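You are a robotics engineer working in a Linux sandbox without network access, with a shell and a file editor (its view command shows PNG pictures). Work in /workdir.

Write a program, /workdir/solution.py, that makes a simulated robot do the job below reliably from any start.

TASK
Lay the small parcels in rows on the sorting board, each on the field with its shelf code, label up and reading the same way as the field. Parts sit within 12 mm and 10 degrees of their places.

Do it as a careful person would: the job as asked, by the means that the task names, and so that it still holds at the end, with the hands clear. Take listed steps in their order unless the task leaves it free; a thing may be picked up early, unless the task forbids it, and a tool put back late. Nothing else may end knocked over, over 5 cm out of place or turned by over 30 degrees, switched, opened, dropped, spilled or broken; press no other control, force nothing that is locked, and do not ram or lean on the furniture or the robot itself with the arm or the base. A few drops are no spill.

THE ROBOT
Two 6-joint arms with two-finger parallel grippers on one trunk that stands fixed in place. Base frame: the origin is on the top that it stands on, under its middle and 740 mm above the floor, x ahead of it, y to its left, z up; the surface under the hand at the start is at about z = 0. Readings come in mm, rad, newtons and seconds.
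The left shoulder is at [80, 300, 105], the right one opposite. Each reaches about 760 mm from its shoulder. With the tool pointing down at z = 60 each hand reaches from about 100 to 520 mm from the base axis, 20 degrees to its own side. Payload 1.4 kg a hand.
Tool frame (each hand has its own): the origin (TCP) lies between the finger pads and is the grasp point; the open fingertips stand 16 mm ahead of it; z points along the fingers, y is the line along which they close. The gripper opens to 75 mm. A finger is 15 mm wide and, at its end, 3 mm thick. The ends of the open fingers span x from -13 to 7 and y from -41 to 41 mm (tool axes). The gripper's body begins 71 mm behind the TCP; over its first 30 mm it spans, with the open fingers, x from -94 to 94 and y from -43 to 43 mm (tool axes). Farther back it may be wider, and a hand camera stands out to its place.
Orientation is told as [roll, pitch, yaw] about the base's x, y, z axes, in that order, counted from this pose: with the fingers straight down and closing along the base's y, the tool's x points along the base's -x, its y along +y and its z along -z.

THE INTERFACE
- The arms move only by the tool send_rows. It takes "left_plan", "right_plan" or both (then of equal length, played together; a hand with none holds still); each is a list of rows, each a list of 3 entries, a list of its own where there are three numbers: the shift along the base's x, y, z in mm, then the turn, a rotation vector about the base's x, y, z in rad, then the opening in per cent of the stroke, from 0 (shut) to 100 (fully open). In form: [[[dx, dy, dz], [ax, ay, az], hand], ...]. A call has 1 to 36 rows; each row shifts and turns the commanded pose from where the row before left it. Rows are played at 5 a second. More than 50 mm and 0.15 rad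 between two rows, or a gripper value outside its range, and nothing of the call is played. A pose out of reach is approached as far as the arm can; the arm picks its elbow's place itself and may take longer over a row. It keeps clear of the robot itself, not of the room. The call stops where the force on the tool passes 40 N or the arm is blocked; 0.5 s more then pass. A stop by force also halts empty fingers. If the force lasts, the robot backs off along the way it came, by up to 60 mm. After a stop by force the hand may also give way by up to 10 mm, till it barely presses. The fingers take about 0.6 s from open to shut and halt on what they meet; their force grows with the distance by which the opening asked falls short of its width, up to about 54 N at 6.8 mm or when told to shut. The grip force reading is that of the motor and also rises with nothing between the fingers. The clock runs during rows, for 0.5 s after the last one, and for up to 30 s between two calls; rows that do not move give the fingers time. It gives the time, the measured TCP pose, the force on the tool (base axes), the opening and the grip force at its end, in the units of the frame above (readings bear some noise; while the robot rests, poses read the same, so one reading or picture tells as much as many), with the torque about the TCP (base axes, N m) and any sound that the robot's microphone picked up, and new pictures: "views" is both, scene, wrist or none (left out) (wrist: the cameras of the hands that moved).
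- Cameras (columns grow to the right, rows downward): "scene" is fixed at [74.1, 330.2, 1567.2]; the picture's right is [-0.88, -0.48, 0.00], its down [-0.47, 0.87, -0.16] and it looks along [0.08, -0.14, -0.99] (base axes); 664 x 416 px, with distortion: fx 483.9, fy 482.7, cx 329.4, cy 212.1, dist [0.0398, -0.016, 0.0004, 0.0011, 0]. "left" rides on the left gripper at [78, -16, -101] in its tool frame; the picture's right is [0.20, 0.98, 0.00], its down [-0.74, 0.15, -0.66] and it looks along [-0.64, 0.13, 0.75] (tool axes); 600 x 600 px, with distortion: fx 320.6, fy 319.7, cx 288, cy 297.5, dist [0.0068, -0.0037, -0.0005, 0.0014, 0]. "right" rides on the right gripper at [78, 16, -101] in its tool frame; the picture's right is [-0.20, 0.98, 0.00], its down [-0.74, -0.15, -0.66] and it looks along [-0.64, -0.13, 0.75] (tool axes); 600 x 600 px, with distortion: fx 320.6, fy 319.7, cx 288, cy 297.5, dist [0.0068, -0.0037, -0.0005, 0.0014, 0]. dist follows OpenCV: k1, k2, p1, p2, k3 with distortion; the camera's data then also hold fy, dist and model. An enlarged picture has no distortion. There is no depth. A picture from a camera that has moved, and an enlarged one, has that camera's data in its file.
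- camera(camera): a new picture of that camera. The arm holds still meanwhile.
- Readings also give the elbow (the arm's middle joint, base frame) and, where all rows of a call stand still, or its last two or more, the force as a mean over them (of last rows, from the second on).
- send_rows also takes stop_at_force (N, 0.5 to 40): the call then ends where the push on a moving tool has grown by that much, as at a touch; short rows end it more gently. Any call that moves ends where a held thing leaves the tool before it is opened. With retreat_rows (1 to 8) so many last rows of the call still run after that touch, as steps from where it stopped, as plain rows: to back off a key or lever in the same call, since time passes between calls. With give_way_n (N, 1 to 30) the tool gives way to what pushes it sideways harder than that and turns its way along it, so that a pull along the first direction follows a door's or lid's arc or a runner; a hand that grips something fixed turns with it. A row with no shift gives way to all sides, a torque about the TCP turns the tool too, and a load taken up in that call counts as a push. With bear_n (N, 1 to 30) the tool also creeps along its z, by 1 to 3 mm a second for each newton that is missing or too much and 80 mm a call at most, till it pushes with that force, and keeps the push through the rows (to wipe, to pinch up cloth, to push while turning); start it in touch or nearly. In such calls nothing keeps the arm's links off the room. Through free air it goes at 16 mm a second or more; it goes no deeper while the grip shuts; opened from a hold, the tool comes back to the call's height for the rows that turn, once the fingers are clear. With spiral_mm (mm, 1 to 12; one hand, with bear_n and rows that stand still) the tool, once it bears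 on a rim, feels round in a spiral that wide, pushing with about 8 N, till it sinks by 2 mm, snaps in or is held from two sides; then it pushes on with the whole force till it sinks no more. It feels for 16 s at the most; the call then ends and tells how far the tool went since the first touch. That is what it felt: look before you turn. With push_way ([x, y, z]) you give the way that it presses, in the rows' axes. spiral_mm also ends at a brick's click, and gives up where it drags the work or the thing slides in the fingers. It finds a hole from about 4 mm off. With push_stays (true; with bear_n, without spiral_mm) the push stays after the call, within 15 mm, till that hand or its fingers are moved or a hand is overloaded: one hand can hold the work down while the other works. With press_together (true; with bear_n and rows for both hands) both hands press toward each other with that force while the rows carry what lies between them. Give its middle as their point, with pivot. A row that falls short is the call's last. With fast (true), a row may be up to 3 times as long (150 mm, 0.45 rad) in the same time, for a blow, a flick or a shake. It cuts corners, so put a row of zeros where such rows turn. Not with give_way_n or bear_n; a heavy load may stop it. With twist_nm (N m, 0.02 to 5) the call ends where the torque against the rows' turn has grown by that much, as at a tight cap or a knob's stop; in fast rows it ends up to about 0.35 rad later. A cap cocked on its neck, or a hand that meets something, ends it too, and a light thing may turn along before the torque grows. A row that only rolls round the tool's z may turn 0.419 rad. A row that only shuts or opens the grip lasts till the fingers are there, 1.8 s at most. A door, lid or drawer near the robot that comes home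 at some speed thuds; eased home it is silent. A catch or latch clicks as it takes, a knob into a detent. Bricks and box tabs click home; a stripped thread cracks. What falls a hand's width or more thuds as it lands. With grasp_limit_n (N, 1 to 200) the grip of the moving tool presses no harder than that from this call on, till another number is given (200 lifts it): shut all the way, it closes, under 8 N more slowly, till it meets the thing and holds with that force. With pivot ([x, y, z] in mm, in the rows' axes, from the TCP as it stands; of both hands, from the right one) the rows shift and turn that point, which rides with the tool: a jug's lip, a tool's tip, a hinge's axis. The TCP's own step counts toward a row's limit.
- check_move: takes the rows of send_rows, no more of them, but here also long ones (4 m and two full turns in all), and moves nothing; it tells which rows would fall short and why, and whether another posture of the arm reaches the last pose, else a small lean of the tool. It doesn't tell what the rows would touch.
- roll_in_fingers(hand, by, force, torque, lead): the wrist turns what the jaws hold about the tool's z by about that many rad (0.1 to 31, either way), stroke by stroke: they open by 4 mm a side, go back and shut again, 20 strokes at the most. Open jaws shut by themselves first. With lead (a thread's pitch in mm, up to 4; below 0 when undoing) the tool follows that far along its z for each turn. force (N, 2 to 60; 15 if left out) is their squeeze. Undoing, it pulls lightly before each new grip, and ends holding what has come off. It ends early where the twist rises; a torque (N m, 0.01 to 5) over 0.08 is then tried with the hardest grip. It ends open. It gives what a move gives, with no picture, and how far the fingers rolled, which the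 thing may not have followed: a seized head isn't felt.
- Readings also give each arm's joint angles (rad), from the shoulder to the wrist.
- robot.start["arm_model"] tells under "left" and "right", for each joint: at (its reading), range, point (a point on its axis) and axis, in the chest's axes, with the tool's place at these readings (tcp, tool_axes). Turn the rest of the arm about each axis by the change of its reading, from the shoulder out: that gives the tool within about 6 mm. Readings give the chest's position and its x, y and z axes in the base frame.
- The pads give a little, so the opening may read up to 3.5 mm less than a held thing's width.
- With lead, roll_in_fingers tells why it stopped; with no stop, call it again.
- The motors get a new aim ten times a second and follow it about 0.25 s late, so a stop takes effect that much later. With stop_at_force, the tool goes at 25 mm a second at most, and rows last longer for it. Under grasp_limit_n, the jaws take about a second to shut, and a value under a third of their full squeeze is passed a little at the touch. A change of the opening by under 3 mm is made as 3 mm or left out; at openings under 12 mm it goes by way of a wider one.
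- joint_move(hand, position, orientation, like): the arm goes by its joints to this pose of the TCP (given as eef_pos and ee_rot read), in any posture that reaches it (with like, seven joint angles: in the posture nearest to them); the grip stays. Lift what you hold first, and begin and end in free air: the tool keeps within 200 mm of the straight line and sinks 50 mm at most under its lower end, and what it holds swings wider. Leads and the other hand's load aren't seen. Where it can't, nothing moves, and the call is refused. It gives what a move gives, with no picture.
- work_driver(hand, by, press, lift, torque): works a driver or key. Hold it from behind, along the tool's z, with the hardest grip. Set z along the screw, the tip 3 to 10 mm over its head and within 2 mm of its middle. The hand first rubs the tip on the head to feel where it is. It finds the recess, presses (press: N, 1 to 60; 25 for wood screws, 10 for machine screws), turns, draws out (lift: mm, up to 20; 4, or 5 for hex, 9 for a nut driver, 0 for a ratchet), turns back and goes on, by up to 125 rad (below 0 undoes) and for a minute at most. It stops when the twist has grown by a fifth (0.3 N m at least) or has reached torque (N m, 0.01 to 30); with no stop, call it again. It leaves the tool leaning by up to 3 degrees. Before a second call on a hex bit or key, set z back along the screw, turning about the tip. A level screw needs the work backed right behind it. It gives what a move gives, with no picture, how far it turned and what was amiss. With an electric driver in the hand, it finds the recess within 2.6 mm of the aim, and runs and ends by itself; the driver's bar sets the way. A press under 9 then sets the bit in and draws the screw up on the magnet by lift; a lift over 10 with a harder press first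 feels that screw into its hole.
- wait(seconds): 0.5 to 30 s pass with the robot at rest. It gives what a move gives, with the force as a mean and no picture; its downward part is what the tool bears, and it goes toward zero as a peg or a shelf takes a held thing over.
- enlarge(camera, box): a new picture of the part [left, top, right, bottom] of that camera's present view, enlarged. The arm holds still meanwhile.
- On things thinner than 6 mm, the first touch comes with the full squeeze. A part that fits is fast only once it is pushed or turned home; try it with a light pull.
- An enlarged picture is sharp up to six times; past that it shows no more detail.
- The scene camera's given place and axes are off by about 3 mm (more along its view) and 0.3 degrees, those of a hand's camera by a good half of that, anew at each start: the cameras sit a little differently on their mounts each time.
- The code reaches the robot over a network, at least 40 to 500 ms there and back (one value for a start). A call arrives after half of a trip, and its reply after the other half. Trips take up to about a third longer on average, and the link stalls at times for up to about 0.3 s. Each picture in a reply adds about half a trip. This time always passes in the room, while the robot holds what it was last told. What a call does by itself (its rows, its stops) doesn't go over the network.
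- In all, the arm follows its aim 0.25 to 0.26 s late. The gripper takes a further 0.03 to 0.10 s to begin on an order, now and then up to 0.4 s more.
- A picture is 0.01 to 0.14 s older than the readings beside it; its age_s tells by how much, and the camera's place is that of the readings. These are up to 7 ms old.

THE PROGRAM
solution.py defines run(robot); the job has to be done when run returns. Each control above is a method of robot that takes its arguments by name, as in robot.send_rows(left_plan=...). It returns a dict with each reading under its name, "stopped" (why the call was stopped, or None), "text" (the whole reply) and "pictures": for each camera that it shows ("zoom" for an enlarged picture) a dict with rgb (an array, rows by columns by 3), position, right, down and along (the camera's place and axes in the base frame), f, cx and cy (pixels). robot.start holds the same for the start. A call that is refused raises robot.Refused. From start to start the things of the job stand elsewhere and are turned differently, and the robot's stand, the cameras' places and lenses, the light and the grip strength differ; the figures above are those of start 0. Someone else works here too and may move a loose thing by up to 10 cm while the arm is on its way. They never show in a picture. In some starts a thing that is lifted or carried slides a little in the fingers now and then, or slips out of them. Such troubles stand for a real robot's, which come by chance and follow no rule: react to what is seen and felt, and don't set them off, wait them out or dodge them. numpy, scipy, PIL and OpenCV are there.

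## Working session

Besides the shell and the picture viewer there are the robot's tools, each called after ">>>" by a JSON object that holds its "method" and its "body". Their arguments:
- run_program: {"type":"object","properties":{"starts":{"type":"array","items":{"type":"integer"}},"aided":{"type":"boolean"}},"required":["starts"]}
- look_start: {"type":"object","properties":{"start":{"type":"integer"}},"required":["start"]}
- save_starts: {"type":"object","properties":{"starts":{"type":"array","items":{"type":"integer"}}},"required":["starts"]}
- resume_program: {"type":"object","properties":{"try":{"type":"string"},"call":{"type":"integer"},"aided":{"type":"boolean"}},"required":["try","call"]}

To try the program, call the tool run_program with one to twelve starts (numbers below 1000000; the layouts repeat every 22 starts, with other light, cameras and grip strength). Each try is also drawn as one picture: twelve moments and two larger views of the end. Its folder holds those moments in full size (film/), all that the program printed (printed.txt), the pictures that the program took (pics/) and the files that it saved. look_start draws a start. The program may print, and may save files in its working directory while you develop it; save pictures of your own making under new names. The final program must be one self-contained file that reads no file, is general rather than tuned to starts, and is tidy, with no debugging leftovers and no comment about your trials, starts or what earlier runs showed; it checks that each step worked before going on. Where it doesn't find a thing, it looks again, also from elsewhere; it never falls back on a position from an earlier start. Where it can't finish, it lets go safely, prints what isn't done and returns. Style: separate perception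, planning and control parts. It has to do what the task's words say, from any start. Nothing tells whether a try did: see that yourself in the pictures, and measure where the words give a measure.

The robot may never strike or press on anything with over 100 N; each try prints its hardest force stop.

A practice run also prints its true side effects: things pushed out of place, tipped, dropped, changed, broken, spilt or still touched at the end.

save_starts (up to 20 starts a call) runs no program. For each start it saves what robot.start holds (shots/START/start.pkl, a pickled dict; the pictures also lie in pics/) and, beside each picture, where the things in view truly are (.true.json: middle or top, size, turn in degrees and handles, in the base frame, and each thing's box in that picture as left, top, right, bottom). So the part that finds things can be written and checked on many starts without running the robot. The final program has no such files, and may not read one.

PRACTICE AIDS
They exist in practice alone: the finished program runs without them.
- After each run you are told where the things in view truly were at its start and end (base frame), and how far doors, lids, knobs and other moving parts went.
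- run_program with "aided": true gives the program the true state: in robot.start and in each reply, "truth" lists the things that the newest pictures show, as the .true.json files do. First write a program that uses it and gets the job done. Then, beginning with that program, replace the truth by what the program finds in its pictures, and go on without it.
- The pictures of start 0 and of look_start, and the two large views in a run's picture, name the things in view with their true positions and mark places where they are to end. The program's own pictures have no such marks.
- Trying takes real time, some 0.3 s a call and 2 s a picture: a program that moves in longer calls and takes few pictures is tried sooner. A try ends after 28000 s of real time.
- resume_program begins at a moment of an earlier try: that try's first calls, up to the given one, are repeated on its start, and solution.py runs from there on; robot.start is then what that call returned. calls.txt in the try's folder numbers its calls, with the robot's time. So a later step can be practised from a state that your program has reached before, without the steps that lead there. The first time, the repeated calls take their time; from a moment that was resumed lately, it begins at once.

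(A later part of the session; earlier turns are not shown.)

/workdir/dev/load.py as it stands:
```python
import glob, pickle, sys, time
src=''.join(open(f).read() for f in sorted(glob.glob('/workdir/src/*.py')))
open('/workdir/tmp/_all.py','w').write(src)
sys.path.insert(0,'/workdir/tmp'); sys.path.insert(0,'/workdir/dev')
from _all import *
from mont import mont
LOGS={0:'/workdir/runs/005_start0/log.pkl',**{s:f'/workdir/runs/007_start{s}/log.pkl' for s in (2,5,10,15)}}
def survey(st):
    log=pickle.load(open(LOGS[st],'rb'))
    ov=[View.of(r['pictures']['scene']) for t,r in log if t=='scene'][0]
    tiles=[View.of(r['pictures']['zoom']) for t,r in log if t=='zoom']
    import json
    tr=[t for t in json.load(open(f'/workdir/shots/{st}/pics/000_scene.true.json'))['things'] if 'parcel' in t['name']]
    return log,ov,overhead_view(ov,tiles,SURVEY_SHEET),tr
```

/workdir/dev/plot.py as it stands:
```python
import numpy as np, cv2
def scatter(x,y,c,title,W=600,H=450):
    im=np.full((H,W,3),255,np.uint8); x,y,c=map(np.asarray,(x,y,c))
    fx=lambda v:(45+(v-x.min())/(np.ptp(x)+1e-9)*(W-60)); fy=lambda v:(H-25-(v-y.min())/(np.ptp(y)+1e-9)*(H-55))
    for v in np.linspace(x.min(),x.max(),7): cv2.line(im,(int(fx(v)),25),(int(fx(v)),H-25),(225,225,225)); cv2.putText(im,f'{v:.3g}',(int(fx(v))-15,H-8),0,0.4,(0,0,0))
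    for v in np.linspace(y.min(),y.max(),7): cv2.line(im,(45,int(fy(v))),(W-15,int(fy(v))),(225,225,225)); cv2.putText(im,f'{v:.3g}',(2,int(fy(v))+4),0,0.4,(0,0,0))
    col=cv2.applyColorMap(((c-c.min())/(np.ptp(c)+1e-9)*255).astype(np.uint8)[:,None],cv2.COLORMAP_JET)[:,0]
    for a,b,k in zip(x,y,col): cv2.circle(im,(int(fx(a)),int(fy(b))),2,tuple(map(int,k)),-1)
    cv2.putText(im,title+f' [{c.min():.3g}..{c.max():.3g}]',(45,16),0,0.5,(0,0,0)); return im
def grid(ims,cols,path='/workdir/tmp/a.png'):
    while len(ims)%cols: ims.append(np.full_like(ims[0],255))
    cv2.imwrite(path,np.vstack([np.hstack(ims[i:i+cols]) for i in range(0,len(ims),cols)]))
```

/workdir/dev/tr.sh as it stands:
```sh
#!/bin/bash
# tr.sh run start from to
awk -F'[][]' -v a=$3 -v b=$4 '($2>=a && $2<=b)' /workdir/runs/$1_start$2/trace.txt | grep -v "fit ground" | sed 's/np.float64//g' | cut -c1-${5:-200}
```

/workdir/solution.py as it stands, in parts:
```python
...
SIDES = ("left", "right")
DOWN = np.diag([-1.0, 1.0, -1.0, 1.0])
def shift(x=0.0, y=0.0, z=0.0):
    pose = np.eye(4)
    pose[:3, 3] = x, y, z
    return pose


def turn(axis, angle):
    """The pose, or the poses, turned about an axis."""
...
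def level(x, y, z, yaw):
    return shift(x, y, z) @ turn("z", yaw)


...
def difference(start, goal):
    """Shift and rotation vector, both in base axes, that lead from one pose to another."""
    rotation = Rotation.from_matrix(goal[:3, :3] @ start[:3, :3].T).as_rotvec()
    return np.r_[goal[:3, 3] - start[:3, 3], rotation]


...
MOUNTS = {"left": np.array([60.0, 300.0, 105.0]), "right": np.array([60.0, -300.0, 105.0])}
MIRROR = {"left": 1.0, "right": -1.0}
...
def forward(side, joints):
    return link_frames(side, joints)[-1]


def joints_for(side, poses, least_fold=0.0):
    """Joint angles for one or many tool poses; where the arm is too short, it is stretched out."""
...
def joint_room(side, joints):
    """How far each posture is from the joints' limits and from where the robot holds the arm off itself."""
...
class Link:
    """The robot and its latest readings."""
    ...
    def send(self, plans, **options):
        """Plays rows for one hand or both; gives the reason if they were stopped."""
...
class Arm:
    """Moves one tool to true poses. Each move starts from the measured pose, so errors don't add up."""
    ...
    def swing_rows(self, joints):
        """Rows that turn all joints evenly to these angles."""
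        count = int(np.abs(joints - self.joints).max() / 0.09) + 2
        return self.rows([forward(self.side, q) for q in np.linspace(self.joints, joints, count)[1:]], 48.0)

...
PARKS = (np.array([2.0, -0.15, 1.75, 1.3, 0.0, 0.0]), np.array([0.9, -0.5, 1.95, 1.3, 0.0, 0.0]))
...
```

View /workdir/runs/012_start39/film.png

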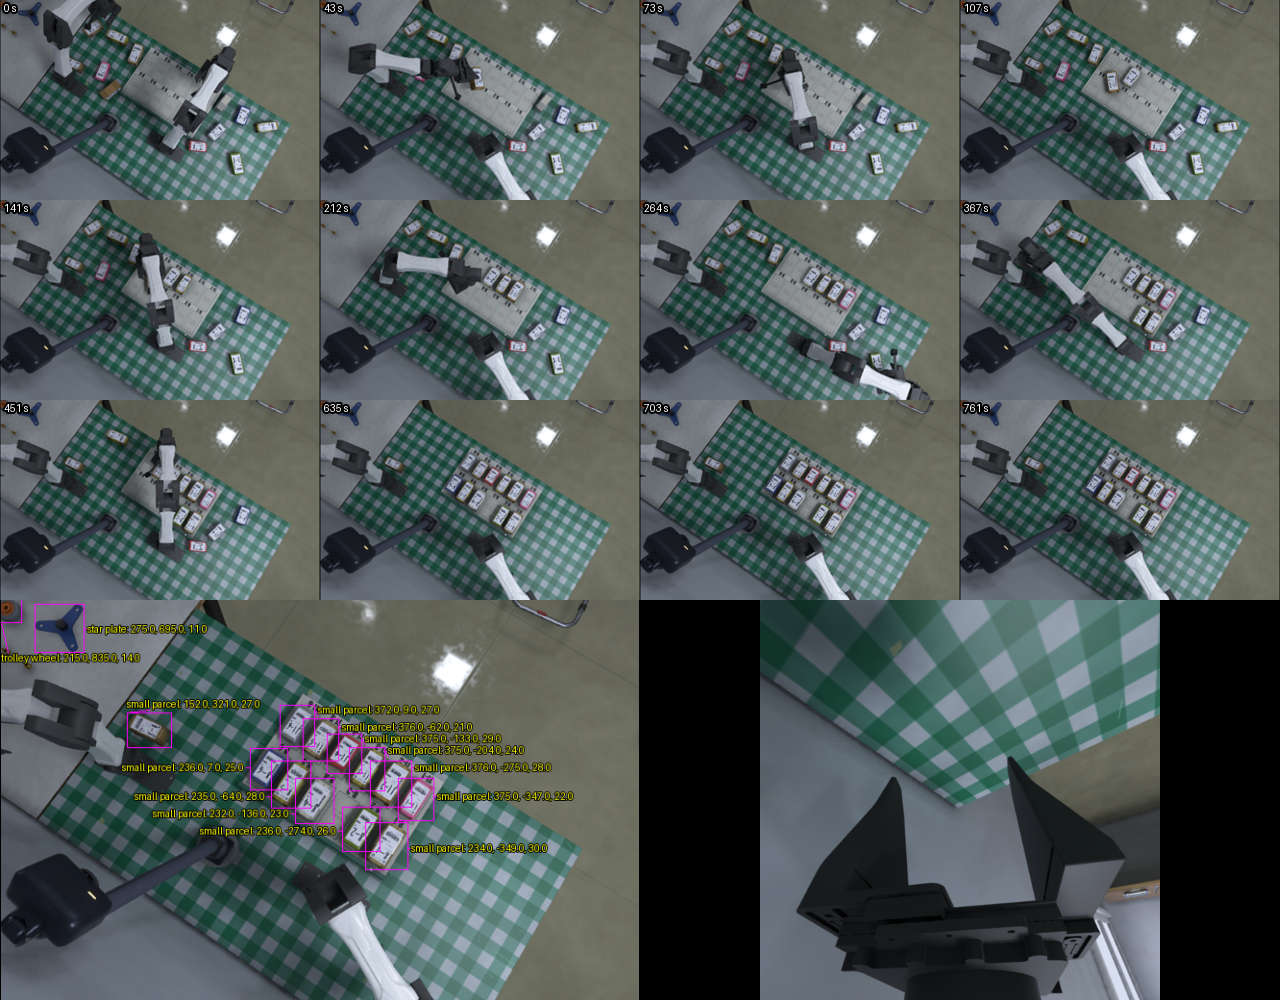

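```bash
cd /workdir && dev/tr.sh 012 39 181 184 230; echo; dev/tr.sh 012 39 333 349 230 | grep -v "^\[3[34][0-9]\]     [0-9N]" | head -60; echo; dev/tr.sh 012 61 138 145 230; echo; dev/tr.sh 012 61 229 234 230;  echo; dev/tr.sh 012 61 249 265 230; echo; dev/tr.sh 012 83 179 195 230
```

```text
[181]    located r (243.5,-343.0,117.6 y-26.5 t1.0) miss [ 1.7 -1.6  1.6] [0.2 0.4 0.3]
[181]      fit label ag 0.97 area 1.00 [ 0.4 -1.5 -0.5] [-0.4  0.3  0.3]
[181]   examine 8-1 -> ('(243.2,-345.2,54.3 y90.4 t0.0)', [52.2, 111.6, 49.3], [(31, '8-1'), (29, '8-4')]) true 8-1 [234.0, -348.0, 30.0] y90.0 t0
[181] MOVE 8-3 place right rest from (162.5,327.2,42.0 y-172.3 t0.0) to (275.0,0.0,47.0 y90.0 t0.0) grasp (-10.0,32.0,-13.0 y-90.0 t40.0) cost 27.8 real 621
[182]    rows r 27 t=366.6 F [-2.8, -11.8, -3.3] w 74.6 0.0  
[182]    -> (176.6,296.8,120.5 y93.0 t45.7) err [ 0.6 -0.5  1.1] [ 0.1 -0.1 -0.4]
[183]    NOT LOCATED
[183]      fit label ag 0.95 area 1.00 [-0.6 -4.2  9.6] [-0.6  0.3  0.2]
[183]   examine 8-3 -> ('(162.0,321.7,52.3 y-172.1 t0.0)', [44.1, 87.0, 52.3], [(31, '8-3'), (25, '8-5')]) true 8-3 [152.0, 321.0, 27.0] y-172.0 t0
[184]    rows r 5 t=371.3 F [0.4, 4.0, 1.8] w 74.6 0.1  {'right hand out of reach, approached as far as the arm can': 'row 1 (row 1: the arm would meet the other arm; short by 6.0 mm and 0.0 rad)'}
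[184]    -> (171.3,290.6,79.3 y96.2 t41.9) err [ 5.6  4.9 36.8] [ 3.6 -0.9 -0.4]
[184] SETBACK the right arm didn't get through (right hand out of reach, approached as far as the arm can)

[333]    located r (261.4,-271.8,113.4 y4.7 t10.3) miss [-0.2 -0.5  0.4] [ 0.2 -0.1  0.2]
[333]      fit label ag 0.97 area 1.00 [-2.5  0.4  0.6] [0.5 0.1 0.6]
[333]   examine 8-2 -> ('(243.3,-272.2,49.3 y90.8 t0.0)', [50.1, 106.3, 44.3], [(39, '8-2'), (37, '11-2')]) true 8-2 [236.0, -274.0, 26.0] y90.0 t0
[333] MOVE 8-3 place right rest from (161.7,322.4,52.3 y-172.3 t0.0) to (240.0,105.0,52.3 y90.0 t0.0) grasp (-0.0,32.0,-13.0 y-90.0 t40.0) cost 30.0 real 1086
[334]    rows r 25 t=664.5 F [1.0, 5.5, 2.0] w 74.5 0.1 stopped in row 25 (left hand): the arm was blocked (arm near the other arm); the commanded pose is now the measured one {'stops so far': 1}
[334]    -> (166.0,290.6,115.0 y94.6 t43.8) err [ 32.1 -24.3   4.4] [-1.7  1.  -4.8]
[334] SETBACK the right arm didn't get through (stopped in row 25 (left hand): the arm was blocked (arm near the other arm); the commanded pose is now the measured one)
[335]    rows r 36 t=672.4 F [1.4, -2.2, 1.3] w 74.5 0.1  {'stops so far': 1}
[336]    rows r 9 t=674.8 F [-0.3, -1.8, 0.5] w 74.5 0.0  {'stops so far': 1}
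[347] survey 12
[347] MOVE 8-3 place right rest from (161.7,322.4,52.3 y-172.3 t0.0) to (240.0,105.0,52.3 y90.0 t0.0) grasp (-0.0,32.0,-13.0 y-90.0 t40.0) cost 36.0 real 1123
[348]    rows r 36 t=689.0 F [-6.9, -6.3, -4.1] w 74.5 0.0  {'stops so far': 1}
[349]    rows r 12 t=691.9 F [-1.2, -10.5, -3.2] w 74.5 0.0  {'right hand out of reach, approached as far as the arm can': 'row 11 (row 11: the arm would meet the other arm; short by 5.0 mm and 0.017 rad)', 'stops so far': 1}
[349]    -> (166.0,290.7,115.0 y94.6 t43.8) err [5.6 4.7 1.1] [-0.3  0.2 -1.5]
[349] SETBACK the right arm didn't get through (right hand out of reach, approached as far as the arm can)

[138]    located r (230.5,-342.4,108.8 y143.7 t0.2) miss [ 0.1  1.4 -0.5] [-0.2 -0.3 -0. ]
[138]      fit label ag 0.96 area 1.00 [-1.8  1.9  0.2] [-0.4  0.5  0.1]
[138]   examine 8-1 -> ('(229.0,-343.9,55.9 y89.8 t0.0)', [51.9, 112.4, 50.9], [(32, '8-1'), (30, '8-4')]) true 8-1 [234.0, -348.0, 30.0] y90.0 t0
[138] MOVE 8-3 place left rest from (145.9,333.9,42.0 y-172.5 t0.0) to (240.0,0.0,47.0 y90.0 t0.0) grasp (-13.9,-15.0,3.8 y142.7 t22.3) cost 34.3 real 508
[139]    rows r 2 t=328.3 F [0.4, -0.3, -1.6] w 61.4 0.0  
[139]    -> (230.5,-342.4,114.2 y143.7 t0.2) err [-1.1  0.6  1.3] [-0.  -0.   0.1]
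[140]    rows r 22 t=333.5 F [1.2, 0.8, -1.6] w 74.7 0.1  
[141]    rows l 12 t=336.7 F [-0.4, -0.2, 1.7] w 74.7 0.1  
[141]    -> (157.6,350.6,125.8 y24.5 t5.0) err [1.4 1.4 2.4] [ 0.4 -0.2 -0.1]
[142]    NOT LOCATED
[142]      fit label ag 0.97 area 1.00 [ 2.1 -7.6  9.9] [-0.1  0.9 -0.1]
[142]   examine 8-3 -> ('(148.4,325.9,53.7 y-172.5 t0.0)', [44.6, 87.4, 53.7], [(31, '8-3'), (25, '8-5')]) true 8-3 [152.0, 321.0, 27.0] y-172.0 t0
[143]    rows l 14 t=343.1 F [0.8, -1.6, -1.7] w 74.7 0.0  
[144]    rows r 36 t=351.2 F [-8.4, -7.2, -4.8] w 74.7 0.1  
[145]    rows r 13 t=354.5 F [1.1, 0.5, 0.8] w 74.7 0.0  {'right hand out of reach, approached as far as the arm can': 'row 12 (row 12: the arm would meet the other arm; short by 7.0 mm and 0.017 rad)'}
[145]    -> (152.6,294.1,114.7 y94.6 t43.9) err [6.7 0.2 3.4] [-0.   0.4 -1.3]
[145] SETBACK the right arm didn't get through (right hand out of reach, approached as far as the arm can)

[229] survey 12
[229]     8-5 (393.7,227.9,42.0 y8.6 t0.0) [ 47.1 115.3  42. ] guess   true 8-5 [397.0, 222.0, 23.0] y9.0 t0
[229]     11-3 (413.4,-660.5,42.0 y40.9 t0.0) [ 44.3 104.2  42. ] guess   true 11-3 [419.0, -665.0, 19.0] y41.0 t0
[229]     11-5 (368.7,358.3,42.0 y-110.5 t0.0) [51.8 96.7 42. ] guess   true 11-5 [370.0, 361.0, 16.0] y-110.0 t0
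[229]     8-3 (149.3,326.9,53.6 y-172.5 t0.0) [44.6 87.4 53.6]    true 8-3 [152.0, 321.0, 27.0] y-172.0 t0
[229]     11-4 (142.3,-425.3,42.0 y-152.7 t0.0) [50.  85.2 42. ] guess   true 11-4 [149.0, -429.0, 24.0] y-153.0 t0
[229]     11-2 (305.4,-97.1,50.3 y144.2 t0.0) [ 54.5 109.4  45.3]    true 11-2 [309.0, -101.0, 28.0] y144.0 t0
[229]     8-4 (377.0,-213.8,41.0 y84.0 t0.0) [ 55.1 103.1  36. ]    true 8-4 [381.0, -217.0, 23.0] y84.0 t0
[229]     8-2 (229.2,-272.1,46.1 y90.5 t0.0) [ 50.1 107.   41.1]    true 8-2 [234.0, -276.0, 26.0] y91.0 t0
[229]     11-1 (374.1,-344.8,38.6 y90.0 t0.0) [47.9 99.5 33.6]    true 11-1 [379.0, -348.0, 22.0] y90.0 t0
[229]     8-1 (229.8,-343.8,55.9 y89.8 t0.0) [ 51.9 112.4  50.9]    true 8-1 [234.0, -348.0, 30.0] y90.0 t0
[229]     11-6 (371.4,11.0,48.1 y89.8 t0.0) [47.1 95.5 43.1]    true 11-6 [375.0, 7.0, 27.0] y90.0 t0
[229]     8-6 (228.5,11.7,43.5 y90.2 t0.0) [51.9 92.6 38.5]    true 8-6 [233.0, 7.0, 25.0] y90.0 t0
[229] MOVE 8-3 place left rest from (149.3,326.9,53.6 y-172.5 t0.0) to (205.0,105.0,53.6 y90.0 t0.0) grasp (-13.9,-15.0,3.8 y179.8 t28.0) cost 35.2 real 805
[230]    rows l 11 t=530.5 F [-0.4, 1.2, 1.5] w 74.7 0.1  
[230]    -> (161.1,343.6,122.8 y66.1 t16.3) err [1.7 2.5 0.3] [ 0.5 -0.2 -0.5]
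[231]    located l (161.5,346.6,121.7 y69.4 t15.7) miss [-1.3  0.5 -1.4] [-0.  -0.4 -0. ]
[231]      fit label ag 0.97 area 1.00 [ 0.2 -0.2  0.1] [-1.1  0.1  0.1]
[231]   examine 8-3 -> ('(149.5,326.7,53.7 y-172.4 t0.0)', [44.6, 87.4, 53.7], [(32, '8-3'), (26, '8-4')]) true 8-3 [152.0, 321.0, 27.0] y-172.0 t0
[232]    rows l 5 t=534.9 F [-4.4, -2.5, -2.4] w 74.7 0.0  
[232]    -> (161.3,343.4,97.5 y3.5 t29.8) err [ 1.4 -2.  -1.7] [-0.3 -0.3  0.3]
[233]      fit label ag 0.97 area 1.00 [-0.7  0.2  0. ] [-0.5  0.3 -0. ]
[233]    sight (148.8,326.9,53.7 y-172.4 t0.0) true 8-3 [152.0, 321.0, 27.0] y-172.0 t0
[234]    rows l 9 t=536.4 F [-0.6, -0.1, 0.1] w 74.7 0.1  {'left hand out of reach, approached as far as the arm can': 'row 1 (row 1: joint 4 at its end (1 is at the shoulder); short by 4.0 mm and 0.017 rad)'}
[234]    -> (160.6,343.6,57.5 y7.4 t28.0) err [ 2.2 -2.3 38.3] [-1.1  1.5  0.5]
[234] SETBACK the fingers can't get down beside a parcel

[249] survey 12
[249]     8-5 (393.7,227.9,42.0 y8.6 t0.0) [ 47.1 115.3  42. ] guess   true 8-5 [397.0, 222.0, 23.0] y9.0 t0
[249]     11-3 (413.4,-660.5,42.0 y40.9 t0.0) [ 44.3 104.2  42. ] guess   true 11-3 [419.0, -665.0, 19.0] y41.0 t0
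[249]     11-5 (368.7,358.3,42.0 y-110.5 t0.0) [51.8 96.7 42. ] guess   true 11-5 [370.0, 361.0, 16.0] y-110.0 t0
[249]     8-3 (149.3,326.9,53.7 y-172.5 t0.0) [44.6 87.4 53.7]    true 8-3 [152.0, 321.0, 27.0] y-172.0 t0
[249]     11-4 (142.3,-425.3,42.0 y-152.7 t0.0) [50.  85.2 42. ] guess   true 11-4 [149.0, -429.0, 24.0] y-153.0 t0
[249]     11-2 (305.4,-97.1,50.3 y144.2 t0.0) [ 54.5 109.4  45.3]    true 11-2 [309.0, -101.0, 28.0] y144.0 t0
[249]     8-4 (377.0,-213.8,41.0 y84.0 t0.0) [ 55.1 103.1  36. ]    true 8-4 [381.0, -217.0, 23.0] y84.0 t0
[249]     8-2 (229.2,-272.1,46.1 y90.5 t0.0) [ 50.1 107.   41.1]    true 8-2 [234.0, -276.0, 26.0] y91.0 t0
[249]     11-1 (374.1,-344.8,38.6 y89.9 t0.0) [47.9 99.5 33.6]    true 11-1 [379.0, -348.0, 22.0] y90.0 t0
[249]     8-1 (229.8,-343.8,55.9 y89.8 t0.0) [ 51.9 112.4  50.9]    true 8-1 [234.0, -348.0, 30.0] y90.0 t0
[249]     11-6 (371.4,11.0,48.1 y89.9 t0.0) [47.1 95.5 43.1]    true 11-6 [375.0, 7.0, 27.0] y90.0 t0
[249]     8-6 (228.5,11.7,43.5 y90.2 t0.0) [51.9 92.6 38.5]    true 8-6 [233.0, 7.0, 25.0] y90.0 t0
[249] MOVE 8-3 place right rest from (149.3,326.9,53.7 y-172.5 t0.0) to (240.0,105.0,53.7 y90.0 t0.0) grasp (-4.6,33.5,-14.3 y-67.1 t40.0) cost 37.4 real 837
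[250]    rows r 36 t=562.4 F [-8.7, -5.8, -4.8] w 74.4 0.1  
[251]    rows r 13 t=565.8 F [3.0, 6.8, 2.1] w 74.4 0.1  
[251]    -> (158.3,294.3,124.0 y115.0 t47.7) err [ 0.6 -2.6  2.5] [-0.2 -0.  -0.5]
[252]    NOT LOCATED
[252]      fit label ag 0.95 area 1.00 [-1.7 -0.2 -0.1] [-0.4  0.2  0.1]
[252]   examine 8-3 -> ('(147.7,326.7,53.7 y-172.3 t0.0)', [44.6, 87.4, 53.7], [(32, '8-3'), (26, '8-4')]) true 8-3 [152.0, 321.0, 27.0] y-172.0 t0
[253]    rows r 5 t=571.1 F [-2.1, -4.6, -0.9] w 74.4 0.1  
[253]    -> (156.7,294.1,79.4 y119.0 t41.9) err [-0.1  2.1 -0.5] [0.2 0.  0.2]
[254]      fit label ag 0.95 area 0.61 [ 0.8  0.6 -0.4] [-0.3 -0.1 -0.3]
[254]    sight (148.5,327.3,53.3 y-172.6 t0.0) true 8-3 [152.0, 321.0, 27.0] y-172.0 t0
[255]    rows r 9 t=574.6 F [0.4, 0.4, 1.1] w 74.4 0.1  
[255]    -> (157.3,294.6,39.1 y120.3 t40.0) err [-1.2  2.3  9.5] [ 0.6 -0.1  0.2]
[256]    rows r 3 t=576.0 F [1.5, 5.1, 2.3] w 74.7 0.5  
[256]    -> (157.3,294.6,39.1 y120.3 t40.0) err [-2.1  2.  -2.4] [0.6 0.6 0.5]
[257]      fit label ag 0.00 area 0.00 [0. 0. 0.] [0. 0. 0.]
[257]      fit label ag 0.01 area 0.08 [ 0.8 -1.2 -5.5] [1.1 0.4 0.1]
[257]    sight (148.5,327.3,53.3 y-172.6 t0.0) true 8-3 [153.0, 322.0, 27.0] y-172.0 t0
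[258]    rows r 1 t=578.7 F [2.0, 10.3, 5.8] w 48.8 28.0  
[258]   held (-19.6,0.0,11.9 y89.5 t42.3) [49.3 87.4 53.3] rest to (240.0,105.0,53.7 y90.0 t0.0)
[259]    rows r 22 t=584.0 F [0.5, 5.5, 1.7] w 47.0 26.1  
[259]    -> (217.5,105.2,127.0 y0.5 t42.3) err [ -1.3  -7.  -19.2] [-0.5  3.7 -0.8]
[260]    NOT LOCATED
[260]      fit label ag 0.00 area 0.00 [0. 0. 0.] [0. 0. 0.]
[260]      fit label ag 0.13 area 0.11 [-3.2 -0.3 -4.3] [-0.1 -6.3  0.3]
[260]      fit label ag 0.21 area 0.37 [-2.8 -0.5  2.4] [ 0.1 -6.3  0.4]
[260]      fit label ag 0.24 area 0.55 [ 2.2 -1.3  0.7] [ 0.2 -6.5 -0.1]
[261]    rows r 3 t=587.1 F [0.8, 2.2, 1.0] w 47.0 26.1  
[261]    -> (217.5,105.2,88.8 y0.5 t42.3) err [-1.6 -1.7  1.5] [ 0.2 -0.2 -0.1]
[262]    rows r 8 t=589.8 F [-0.3, 0.1, 0.7] w 47.0 25.8  
[262]    -> (217.5,105.2,48.8 y0.5 t42.3) err [-1.5  0.3  1.3] [ 0.4 -0.1 -0.1]
[263]    rows r 1 t=591.0 F [-0.7, -1.0, -0.3] w 58.8 0.1  
[264]    rows r 5 t=592.8 F [0.6, 3.6, 0.2] w 58.8 0.0  
[264]    -> (215.9,105.7,115.0 y1.0 t42.5) err [ 1.3 -0.2 -3.1] [-0. -0.  0.]
[265]    NOT LOCATED
[265]      fit label ag 0.96 area 1.00 [ 4.2 -5.3  0.9] [-0.3 -0.1  2.2]
[265]   examine 8-3 -> ('(242.6,100.0,54.8 y92.1 t0.0)', [49.3, 87.4, 54.8], [(32, '8-3'), (26, '8-4')]) true 8-3 [243.0, 96.0, 27.0] y92.0 t0
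[265] MOVE 8-3 place right place from (242.6,100.0,54.8 y92.1 t0.0) to (231.9,-201.4,59.8 y89.8 t0.0) grasp (0.0,0.0,-13.0 y0.0 t0.0) cost 4.6 real 904

[179]    located r (384.3,-203.8,117.2 y2.1 t19.9) miss [-0.4  0.2  0.2] [-0.  -0.   0.1]
[179]      fit label ag 0.98 area 1.00 [ 0.3  0.6 -0.2] [ 0.  -0.2  0.2]
[179]   examine 11-3 -> ('(369.5,-202.7,43.1 y90.3 t0.0)', [46.0, 104.8, 38.1], [(34, '11-3'), (28, '11-1')]) true 11-3 [378.0, -206.0, 24.0] y90.0 t0
[179] MOVE 8-3 place left rest from (141.2,336.0,42.0 y-172.2 t0.0) to (275.0,0.0,47.0 y90.0 t0.0) grasp (-13.7,-13.0,3.9 y101.5 t20.1) cost 38.0 real 615
[180]    rows r 2 t=360.1 F [0.0, 0.1, -1.1] w 55.4 0.1  
[180]    -> (384.3,-203.8,120.6 y2.1 t19.9) err [0.3 0.2 0.7] [ 0.  -0.1  0.1]
[181]    rows r 27 t=366.1 F [0.3, -1.1, 0.9] w 74.5 0.1  
[182]    rows l 14 t=369.5 F [0.9, 2.7, 2.5] w 74.5 0.0  
[182]    -> (153.0,350.7,125.9 y-141.3 t8.5) err [0.7 0.2 3. ] [-0.4 -0.2  0.2]
[183]    NOT LOCATED
[183]      fit label ag 0.97 area 1.00 [ 1.1 -7.7 10.8] [ 0.3  0.5 -0.1]
[183]   examine 8-3 -> ('(142.7,327.6,54.6 y-172.3 t0.0)', [44.9, 88.0, 54.6], [(31, '8-3'), (25, '8-5')]) true 8-3 [152.0, 321.0, 27.0] y-172.0 t0
[184]    rows l 6 t=374.6 F [-1.4, -0.4, 1.0] w 74.5 0.0  
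[184]    -> (147.4,360.5,100.1 y-29.7 t24.3) err [-0.8 -0.3 -0.5] [ 0.2  0.1 -0.2]
[185]      fit label ag 0.98 area 1.00 [-1.1 -1.3  1.2] [0.4 1.1 0. ]
[185]    sight (141.6,326.2,55.8 y-172.3 t0.0) true 8-3 [152.0, 321.0, 27.0] y-172.0 t0
[186]    rows l 9 t=377.5 F [-0.1, -0.1, 0.0] w 74.5 0.0  
[186]    -> (146.3,359.2,61.3 y-29.6 t22.3) err [-0.2  0.6  1.6] [ 0.   0.6 -0.2]
[187]      fit label ag 0.98 area 1.00 [0.7 0.1 0.4] [0.3 0.8 0.2]
[187]    sight (142.3,326.3,56.2 y-172.1 t0.0) true 8-3 [152.0, 321.0, 27.0] y-172.0 t0
[188]    rows l 1 t=379.5 F [-2.3, -1.4, 0.1] w 50.0 30.6  
[188]   held (29.9,0.0,13.1 y95.1 t9.8) [50.5 88.  56.2] rest to (310.0,-35.0,59.6 y135.0 t0.0)
[189]    rows l 29 t=385.9 F [-3.0, 3.2, -2.4] w 47.3 30.4  
[189]    -> (332.5,-12.6,148.7 y83.8 t10.7) err [-1.9  2.8 -0.7] [ 0.5 -0.4 -0.2]
[190]    located l (330.8,-9.6,147.5 y84.8 t9.7) miss [ 0.2  0.2 -0.5] [ 0.3 -0.1 -0. ]
[190]      fit label ag 0.96 area 0.99 [-1.1  1.1 -3.1] [-5.9 -7.2  0.4]
[191]    rows l 4 t=387.8 F [-8.6, 6.3, -4.6] w 47.3 30.4  
[191]    -> (335.2,-15.1,109.9 y28.1 t11.4) err [ 0.4 -1.2 -0.6] [-0.3  0.1  0.4]
[192]    rows l 8 t=390.2 F [-3.0, 2.9, -0.5] w 47.3 30.6  
[192]    -> (335.2,-15.1,69.9 y-25.2 t13.3) err [ 1.7 -0.6  0.5] [-0.6 -0.1  0.3]
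[193]    rows l 1 t=391.2 F [-1.7, 2.9, -0.1] w 60.5 0.1  
[194]    rows l 4 t=392.6 F [2.9, -1.8, -0.5] w 60.5 0.1  
[194]    -> (336.7,-15.9,123.7 y52.0 t11.8) err [-0.8 -1.2 -5.5] [ 0.7  0.5 -0.1]
[195]    located l (336.0,-17.9,117.3 y43.1 t11.5) miss [ 0.1 -0.8 -0.8] [ 0.1 -0.  -0.1]
[195]      fit label ag 0.98 area 1.00 [ 5.3 -3.1 -4. ] [1.8 1.1 0.5]
[195]   examine 8-3 -> ('(317.4,-39.3,57.1 y135.9 t0.0)', [50.5, 88.0, 52.1], [(32, '8-3'), (26, '8-5')]) true 8-3 [325.0, -43.0, 32.0] y136.0 t0
[195] MOVE 8-3 place right place from (317.4,-39.3,57.1 y135.9 t0.0) to (227.8,-202.3,57.1 y90.1 t0.0) grasp (0.0,0.0,-13.0 y0.0 t0.0) cost 4.9 real 674
```

```bash
cd /workdir && ls dev tmp runs/010* | head -150; cat dev/probe*.py | head -80
```

```text
dev:
build.sh
debug.py
ed.py
exp1.py
exp2.py
exp3.py
grab_views.py
kin0.py
load.py
mk_cals.py
mk_ds.py
mont.py
pics.py
plot.py
rep.py
t_all_labels.py
t_board.py
t_board2.py
t_box.py
t_cal.py
t_find.py
t_guard.py
t_guard2.py
t_guard3.py
t_guard4.py
t_guard5.py
t_lab.py
t_loc.py
t_plan.py
t_plan2.py
t_replay.py
t_rows.py
t_show.py
t_stress.py
t_x.py
tr.sh
v0.py

runs/010_start0:
calls.txt
film
film.png
pics
printed.txt
probe.pkl
solution.py

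tmp:
_all.py
a.png
b.png
cals.pkl
close008.pkl
ds
e1.py
e2.py
e3.py
e4.py
e5.py
find.pkl
guard.pkl
guard_real.pkl
lab_009_1.pkl
lab_009_10.pkl
lab_009_11.pkl
lab_009_12.pkl
lab_009_15.pkl
lab_009_2.pkl
lab_009_22.pkl
lab_009_5.pkl
oh_011_3.png
oh_011_8.png
ohv_008_0.pkl
ohv_009_1.pkl
ohv_009_10.pkl
ohv_009_11.pkl
ohv_009_12.pkl
ohv_009_15.pkl
ohv_009_2.pkl
ohv_009_22.pkl
ohv_009_5.pkl
ohv_011_13.pkl
ohv_011_14.pkl
ohv_011_16.pkl
ohv_011_17.pkl
ohv_011_18.pkl
ohv_011_19.pkl
ohv_011_3.pkl
ohv_011_4.pkl
ohv_011_6.pkl
ohv_011_7.pkl
ohv_011_8.pkl
ohv_011_9.pkl
ortho0.png
p1.txt
p2.txt
q1.py
q2.py
q3.py
raw_008_0.pkl
raw_009_1.pkl
raw_009_10.pkl
raw_009_11.pkl
raw_009_12.pkl
raw_009_15.pkl
raw_009_2.pkl
raw_009_22.pkl
raw_009_5.pkl
raw_011_13.pkl
raw_011_14.pkl
raw_011_16.pkl
raw_011_17.pkl
raw_011_18.pkl
raw_011_19.pkl
raw_011_3.pkl
raw_011_4.pkl
raw_011_6.pkl
raw_011_7.pkl
raw_011_8.pkl
raw_011_9.pkl
s0.png
s10.png
s15.png
s2.png
s5.png
scenes_0.png
scenes_12.png
scenes_18.png
scenes_6.png
solution_009.py
src_run008
t.py
t1.py
t2.py
t3.py
t4.py
t5.py
t6.py
v440.pkl
views008.pklcat: 'dev/probe*.py': No such file or directory
```

```bash
cd /workdir && tail -60 runs/010_start0/solution.py; cat dev/t_guard5.py; cat dev/t_rows.py
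```

```text
        stopped = self.follow(poses, stride)
        if stopped or gap(self.tool, poses[-1])[0] > 35:
            raise Setback(f"the {self.side} arm didn't get through ({stopped})")

    def feel_to(self, poses, slack=3.5):
        """Goes slowly through true poses where it may meet something. Gives by how much it falls short."""
        self.follow(poses, 6.0, stop_at_force=TOUCH_FORCE)
        if slack < gap(self.tool, poses[-1])[0] < 12:
            self.follow(poses[-1:], 6.0, stop_at_force=TOUCH_FORCE)
        return gap(self.tool, poses[-1])[0]

    def swing_rows(self, joints):
        """Rows that turn all joints evenly to these angles."""
        count = int(np.abs(joints - self.joints).max() / 0.09) + 2
        return self.rows([forward(self.side, q) for q in np.linspace(self.joints, joints, count)[1:]], 48.0)

    def grip(self, opening):
        self.opening = float(np.clip(opening, 0.0, STROKE))
        return self.link.send({self.side: self.rows([], 1.0)}, grasp_limit_n=GRIP_FORCE)



import pickle, time
def run(robot):
    link = Link(robot); rng = np.random.default_rng(5)
    arms = {s: Arm(link, s) for s in SIDES}
    link.send({s: a.swing_rows(PARK * (MIRROR[s], 1, 1, 1, 1, 1)) for s, a in arms.items()})
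    out = []; t0 = time.time(); shown = 0
    for side in SIDES:
        arm = arms[side]; m = MIRROR[side]
        link.send({side: arm.swing_rows(np.array([0, 0.1, 1.65, 1.4, 0, 0]))})
        t1 = time.time()
        while time.time() - t1 < (330 if side == "left" else 230):
            mode = rng.random()
            swing = rng.uniform(-1.9, 2.2) * m
            rel = rng.uniform(-2.0, 2.0)
            pitch = np.radians(rng.choice([0, 0, 10, 20, 30, 40, -10, -20])); lean = rng.choice([0, 0, 0, 0.12, -0.12, 0.24, -0.24])
            z = rng.uniform(15, 150)
            def pose(r):
                p = MOUNTS[side][:2] + r * np.array([np.cos(swing), np.sin(swing)])
                return level(*p, z, swing + rel) @ turn("x", lean) @ turn("y", -pitch) @ DOWN
            radii = np.arange(270, 90, -6.0)
            poses = [pose(r) for r in radii]
            q = joints_for(side, np.array(poses))
            ok = joint_room(q) > 0.0
            n = np.argmin(ok) if not ok.all() else len(ok)
            if n < 5: continue
            poses = poses[:n]
            q0 = arm.joints; q1 = joints_for(side, shift(z=40) @ poses[0])
            lead = [forward(side, q0 + (q1 - q0) * f) for f in (0.25, 0.5, 0.75, 1)]
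            allp = [arm.read] + lead + poses
            rows = [[difference(a, b)[:3].tolist(), difference(a, b)[3:].tolist(), 93.0] for a, b in zip(allp, allp[1:])]
            try: r = robot.check_move(**{side + "_plan": rows})
            except robot.Refused as e: print("refused", e); continue
            if shown < 6: print(r["text"][:900]); print("--"); shown += 1
            out.append((side, np.array(allp[1:]), r["text"]))
        link.send({side: arm.swing_rows(PARK * (m, 1, 1, 1, 1, 1))})
    print(len(out), time.time() - t0)
    pickle.dump(out, open("probe.pkl", "wb"))
PARK = np.array([2.0, -0.1, 1.65, 1.4, 0.0, 0.0])
import sys,pickle,re,glob; sys.path.insert(0,'/workdir/dev')
from load import *
from plot import *
from rep import load as lo
from scipy.optimize import least_squares
import os
bound,free=pickle.load(open('/workdir/tmp/guard.pkl','rb'))
if not os.path.exists('/workdir/tmp/guard_real.pkl'):
    rb,rf=[],[]
    for run in sorted(glob.glob('/workdir/runs/009_*')):
        for i,(n,k,r) in enumerate(lo(run)):
            if n!='send_rows': continue
            for side in SIDES:
                if side+'_plan' not in k: continue
                pose=shift(*r[side+'_eef_pos']); pose[:3,:3]=Rotation.from_euler('xyz',r[side+'_ee_rot']).as_matrix(); pose=pose@DOWN
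                if any('out of reach' in key for key in r): rb.append((side,pose))
                elif np.hypot(*(pose[:2,3]-MOUNTS[side][:2]))<250 and r[side+'_gripper_width']>60: rf.append((side,pose))
    pickle.dump((rb,rf),open('/workdir/tmp/guard_real.pkl','wb'))
rb,rf=pickle.load(open('/workdir/tmp/guard_real.pkl','rb'))
bound=[b for b in bound if min(t.distance(apply(b[1],hand_points(b[0],70))).min() for t in TRUNK)>25]
def prep(items):
    P=[];Q=[];H=[]
    for it in items:
        side,p=it[:2]; q=joints_for(side,p); fr=link_frames(side,q); M=np.diag([1,MIRROR[side],1,1.])
        P.append(shift(*-MOUNTS[side]*(1,1,0))@p@M); Q.append(inverse(fr[0])@p@M); H.append((MIRROR[side],q[0]*MIRROR[side],q[5]*MIRROR[side],p[2,3],np.degrees(tilt_of(p@DOWN)),q[2]))
    return [np.array(a) for a in (P,Q,H)]
B=prep(bound+rb); Fr=prep(free+rf)
def box(pts,c,h):
    e=np.abs(pts-c)-h; return np.linalg.norm(np.maximum(e,0),axis=-1)+np.minimum(e.max(-1),0)
sym=np.array([[0,37,10,5],[-30,42,-14,5],[0,50,-50,12],[-35,55,-55,10],[-80,60,-75,15],[-60,20,-120,30]],float); asym=np.array([[80,-16,-100,22],[70,-16,-120,20]],float)
v0=np.r_[20,93,46,20, 0,41,41,sym.ravel(),asym.ravel()]
def spheres(v):
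    s=v[7:7+sym.size].reshape(-1,4); return np.vstack([s,s*(1,-1,1,1),v[7+sym.size:].reshape(-1,4)])
def parts(v,D):
    s=spheres(v); P,Q=[s[:,:3]@T[:,:3,:3].transpose(0,2,1)+T[:,None,:3,3] for T in D[:2]]
    plate=box(P,0,np.abs(v[0:3]))-20-s[:,3]
    arm=box(Q,np.array([0,0,130]),np.array([0,0,130+v[3]]))-41-s[:,3]
    return np.stack([plate,arm],1)
def res(v): return np.r_[parts(v,B).min((1,2)),np.minimum(parts(v,Fr).min((1,2)),0),0.08*(v-v0)]
r=least_squares(res,v0,loss='soft_l1',f_scale=4); print(r.x[:7].round(1)); print(spheres(r.x).round())
D=parts(r.x,B); d=D.min((1,2)); print(np.percentile(d,[0,1,5,25,50,75,95,99,100]).round(1)); print(d[-len(rb):].round()); print(np.bincount(D.min(1).argmin(1)))
print(np.sort(parts(r.x,Fr).min((1,2)))[:20].round())
H=B[2];k=D.min(1).argmin(1)
grid([scatter(H[:,1],d,k,'swing, part'),scatter(H[:,2],d,k,'roll'),scatter(H[:,3],d,k,'z'),scatter(H[:,4],d,k,'tilt'),scatter(H[:,5],d,k,'elbow')],3)
import sys; sys.path.insert(0,'/workdir/dev')
from t_replay import *
np.set_printoptions(precision=3,suppress=True,linewidth=200)
def rows_of(run):
    log=lo('/workdir/runs/'+run.replace('_','_start')); out=[]
    for n,(name,kw,r) in enumerate(log):
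        if name!='send_rows': continue
        for side in SIDES:
            if side+'_plan' not in kw: continue
            pose=read_at(log,n-1,side)[0]
            for row in kw[side+'_plan']: pose=moved(pose,np.r_[row[0],row[1]])
            got=read_at(log,n,side)[0]
            out.append((n,side,joints_for(side,pose),joints_for(side,got),np.array(r[side+'_joint angles']),np.array(r[side+'_wrist_force']),gap(pose,got),bool(r['stopped']) or any('out of reach' in k for k in r)))
    return out
if __name__=='__main__':
    O=rows_of('011_13')
    for n,side,a,b,j,F,g,bad in O:
        if side=='right' and (a[3]>1.33 or g[0]>9): print(n,a,b-a,j[3:5],F,round(g[0],1),bad)
```

```bash
cd /workdir && head -c 1500 runs/010_start0/printed.txt; cat dev/t_guard.py | head -30; cat > tmp/probe2.py <<'EOF'


import pickle, time
def run(robot):
    link = Link(robot); rng = np.random.default_rng(7)
    arms = {s: Arm(link, s) for s in SIDES}
    link.send({s: a.swing_rows(PARKS[0] * (MIRROR[s], 1, 1, 1, 1, 1)) for s, a in arms.items()})
    out = []; t0 = time.time()
    for side, other, park, secs in (("right", "left", PARKS[0], 130), ("right", "left", np.array([2.0, 0.25, 1.3, 1.3, 0, 0]), 130), ("left", "right", PARKS[0], 60)):
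        arm = arms[side]; m = MIRROR[side]
        link.send({s: a.swing_rows(PARKS[0] * (MIRROR[s], 1, 1, 1, 1, 1)) for s, a in arms.items()})
        link.send({other: arms[other].swing_rows(park * (-m, 1, 1, 1, 1, 1))})
        link.send({side: arm.swing_rows(np.array([-0.6 * m, 0.1, 1.65, 1.3, 0, 0]))})
        t1 = time.time()
        while time.time() - t1 < secs:
            phi = rng.uniform(-1.5, 0.1) * -m
            heading = (np.radians(78) + rng.uniform(-0.9, 0.9)) * -m
            pitch = np.radians(rng.uniform(10, 60)); lean = rng.choice([0, 0, 0, 0.12, -0.12, 0.24, -0.24])
            z = rng.uniform(25, 140); grip = float(rng.choice([100, 100, 75, 0]))
            def pose(r):
                p = MOUNTS[other][:2] + r * np.array([np.cos(phi), np.sin(phi)])
                return level(*p, z, heading) @ turn("x", lean) @ turn("y", -pitch) @ DOWN
            poses = [pose(r) for r in np.arange(190, 66, -4.0)]
            ok = joint_room(side, joints_for(side, np.array(poses))) > -0.05
            n = np.argmin(ok) if not ok.all() else len(ok)
            if n < 20: continue
            poses = poses[:n]
            q0 = arm.joints; q1 = joints_for(side, shift(z=40) @ poses[0])
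            lead = [forward(side, q0 + (q1 - q0) * f) for f in (0.25, 0.5, 0.75, 1)]
            allp = [arm.read] + lead + poses
            rows = [[difference(a, b)[:3].tolist(), difference(a, b)[3:].tolist(), grip] for a, b in zip(allp, allp[1:])]
            try: r = robot.check_move(**{side + "_plan": rows})
            except robot.Refused as e: print("refused", e); continue
            out.append((side, arms[other].joints, grip, np.array(allp[1:]), r["text"]))
    link.send({s: a.swing_rows(PARKS[0] * (MIRROR[s], 1, 1, 1, 1, 1)) for s, a in arms.items()})
    print(len(out), time.time() - t0)
    pickle.dump(out, open("probe.pkl", "wb"))
EOF
cp solution.py tmp/solution_012.py; cat src/*.py tmp/probe2.py > solution.py
```

```text
left hand would fall short: row 9, 10, 11, 12, 13, 14, 15, 16, 17, 18, 19, 20, 21, 22, 23, 24, 25, 26, 27, 28, 29, 30, 31, 32, 33 (row 9: the arm would meet the robot's body; short by 3.0 mm and 0.0 rad; no clear posture reaches the last pose from here)
--
left hand would fall short: row 4 (row 4: joint 4 at its end (1 is at the shoulder); short by 16.0 mm and 0.244 rad; another posture of the arm reaches the last pose)
--
every row is in reach
--
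left hand would fall short: row 18, 19, 20, 21, 22, 23, 24, 25, 26, 27, 28, 29, 30, 31, 32, 33, 34 (row 18: the arm would meet the robot's body; short by 5.0 mm and 0.0 rad; no clear posture reaches the last pose from here)
--
left hand would fall short: row 33, 34 (row 33: the arm would meet the robot's body; short by 8.0 mm and 0.0 rad; no clear posture reaches the last pose from here)
--
left hand would fall short: row 29, 30, 31, 32, 33, 34 (row 29: the arm would meet the robot's body; short by 3.0 mm and 0.0 rad; no clear posture reaches the last pose from here; it does with the tool turned by [-0.297, 0.419, -0.122] rad about the base axes)
--
1221 581.9002614021301
import sys,pickle,re; sys.path.insert(0,'/workdir/dev')
from load import *
import _all as A
import numpy as np
out=pickle.load(open('/workdir/runs/010_start0/probe.pkl','rb'))
bound=[];free=[];other=0
for side,poses,text in out:
    m=re.search(r"\(row (\d+): ([^;]*); short by ([\d.]+) mm and ([\d.]+)",text)
    if not m:
        free.append((side,poses[-1])); continue
    row=int(m[1]); 
    if 'body' in m[2] and row>5:
        s=float(m[3]); a,b=poses[row-2],poses[row-1]
        p=b.copy(); p[:3,3]=b[:3,3]+(a[:3,3]-b[:3,3])*s/6
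        bound.append((side,p,s,float(m[4])))
    elif 'body' in m[2]: other+=1; print(side,row,text[:200][text.find('('):])
    else: other+=1
print(len(bound),len(free),other)
pickle.dump((bound,free),open('/workdir/tmp/guard.pkl','wb'))
```

>>> {"method": "run_program", "body": {"starts": [17], "aided": true}}

```text
start 17: the program ran to its end; ended at 232 s after 328 calls; force stops 0; side effects: none; picture: runs/013_start17/film.png
truly, at the start (base frame, mm): small parcel middle [373.0, 88.0, 25.0], turned 102.0 degrees; small parcel middle [183.0, -631.0, 21.0], turned -47.0 degrees; small parcel middle [152.0, 321.0, 27.0], turned -172.0 degrees; small parcel middle [407.0, -424.0, 27.0], turned -88.0 degrees; small parcel middle [397.0, 222.0, 23.0], turned 9.0 degrees; small parcel middle [402.0, -536.0, 20.0], turned 101.0 degrees; small parcel middle [205.0, 183.0, 17.0], turned -78.0 degrees; small parcel middle [144.0, 89.0, 27.0], turned 76.0 degrees; small parcel middle [419.0, -665.0, 19.0], turned 41.0 degrees; small parcel middle [149.0, -429.0, 24.0], turned -153.0 degrees; small parcel middle [370.0, 361.0, 16.0], turned -110.0 degrees; small parcel middle [261.0, -471.0, 22.0], turned 77.0 degrees; star plate middle [275.0, 695.0, 11.0], turned 90.0 degrees
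truly, at the end (base frame, mm): small parcel middle [373.0, 88.0, 25.0], turned 102.0 degrees; small parcel middle [183.0, -631.0, 21.0], turned -47.0 degrees; small parcel middle [152.0, 321.0, 27.0], turned -172.0 degrees; small parcel middle [407.0, -424.0, 27.0], turned -88.0 degrees; small parcel middle [397.0, 222.0, 23.0], turned 9.0 degrees; small parcel middle [402.0, -536.0, 20.0], turned 101.0 degrees; small parcel middle [205.0, 183.0, 17.0], turned -78.0 degrees; small parcel middle [144.0, 89.0, 27.0], turned 76.0 degrees; small parcel middle [419.0, -665.0, 19.0], turned 41.0 degrees; small parcel middle [149.0, -429.0, 24.0], turned -153.0 degrees; small parcel middle [370.0, 361.0, 16.0], turned -110.0 degrees; small parcel middle [261.0, -471.0, 22.0], turned 77.0 degrees; star plate middle [275.0, 695.0, 11.0], turned 90.0 degrees; trolley wheel middle [215.0, 835.0, 14.0], turned 90.0 degrees
317 388.2609248161316
```

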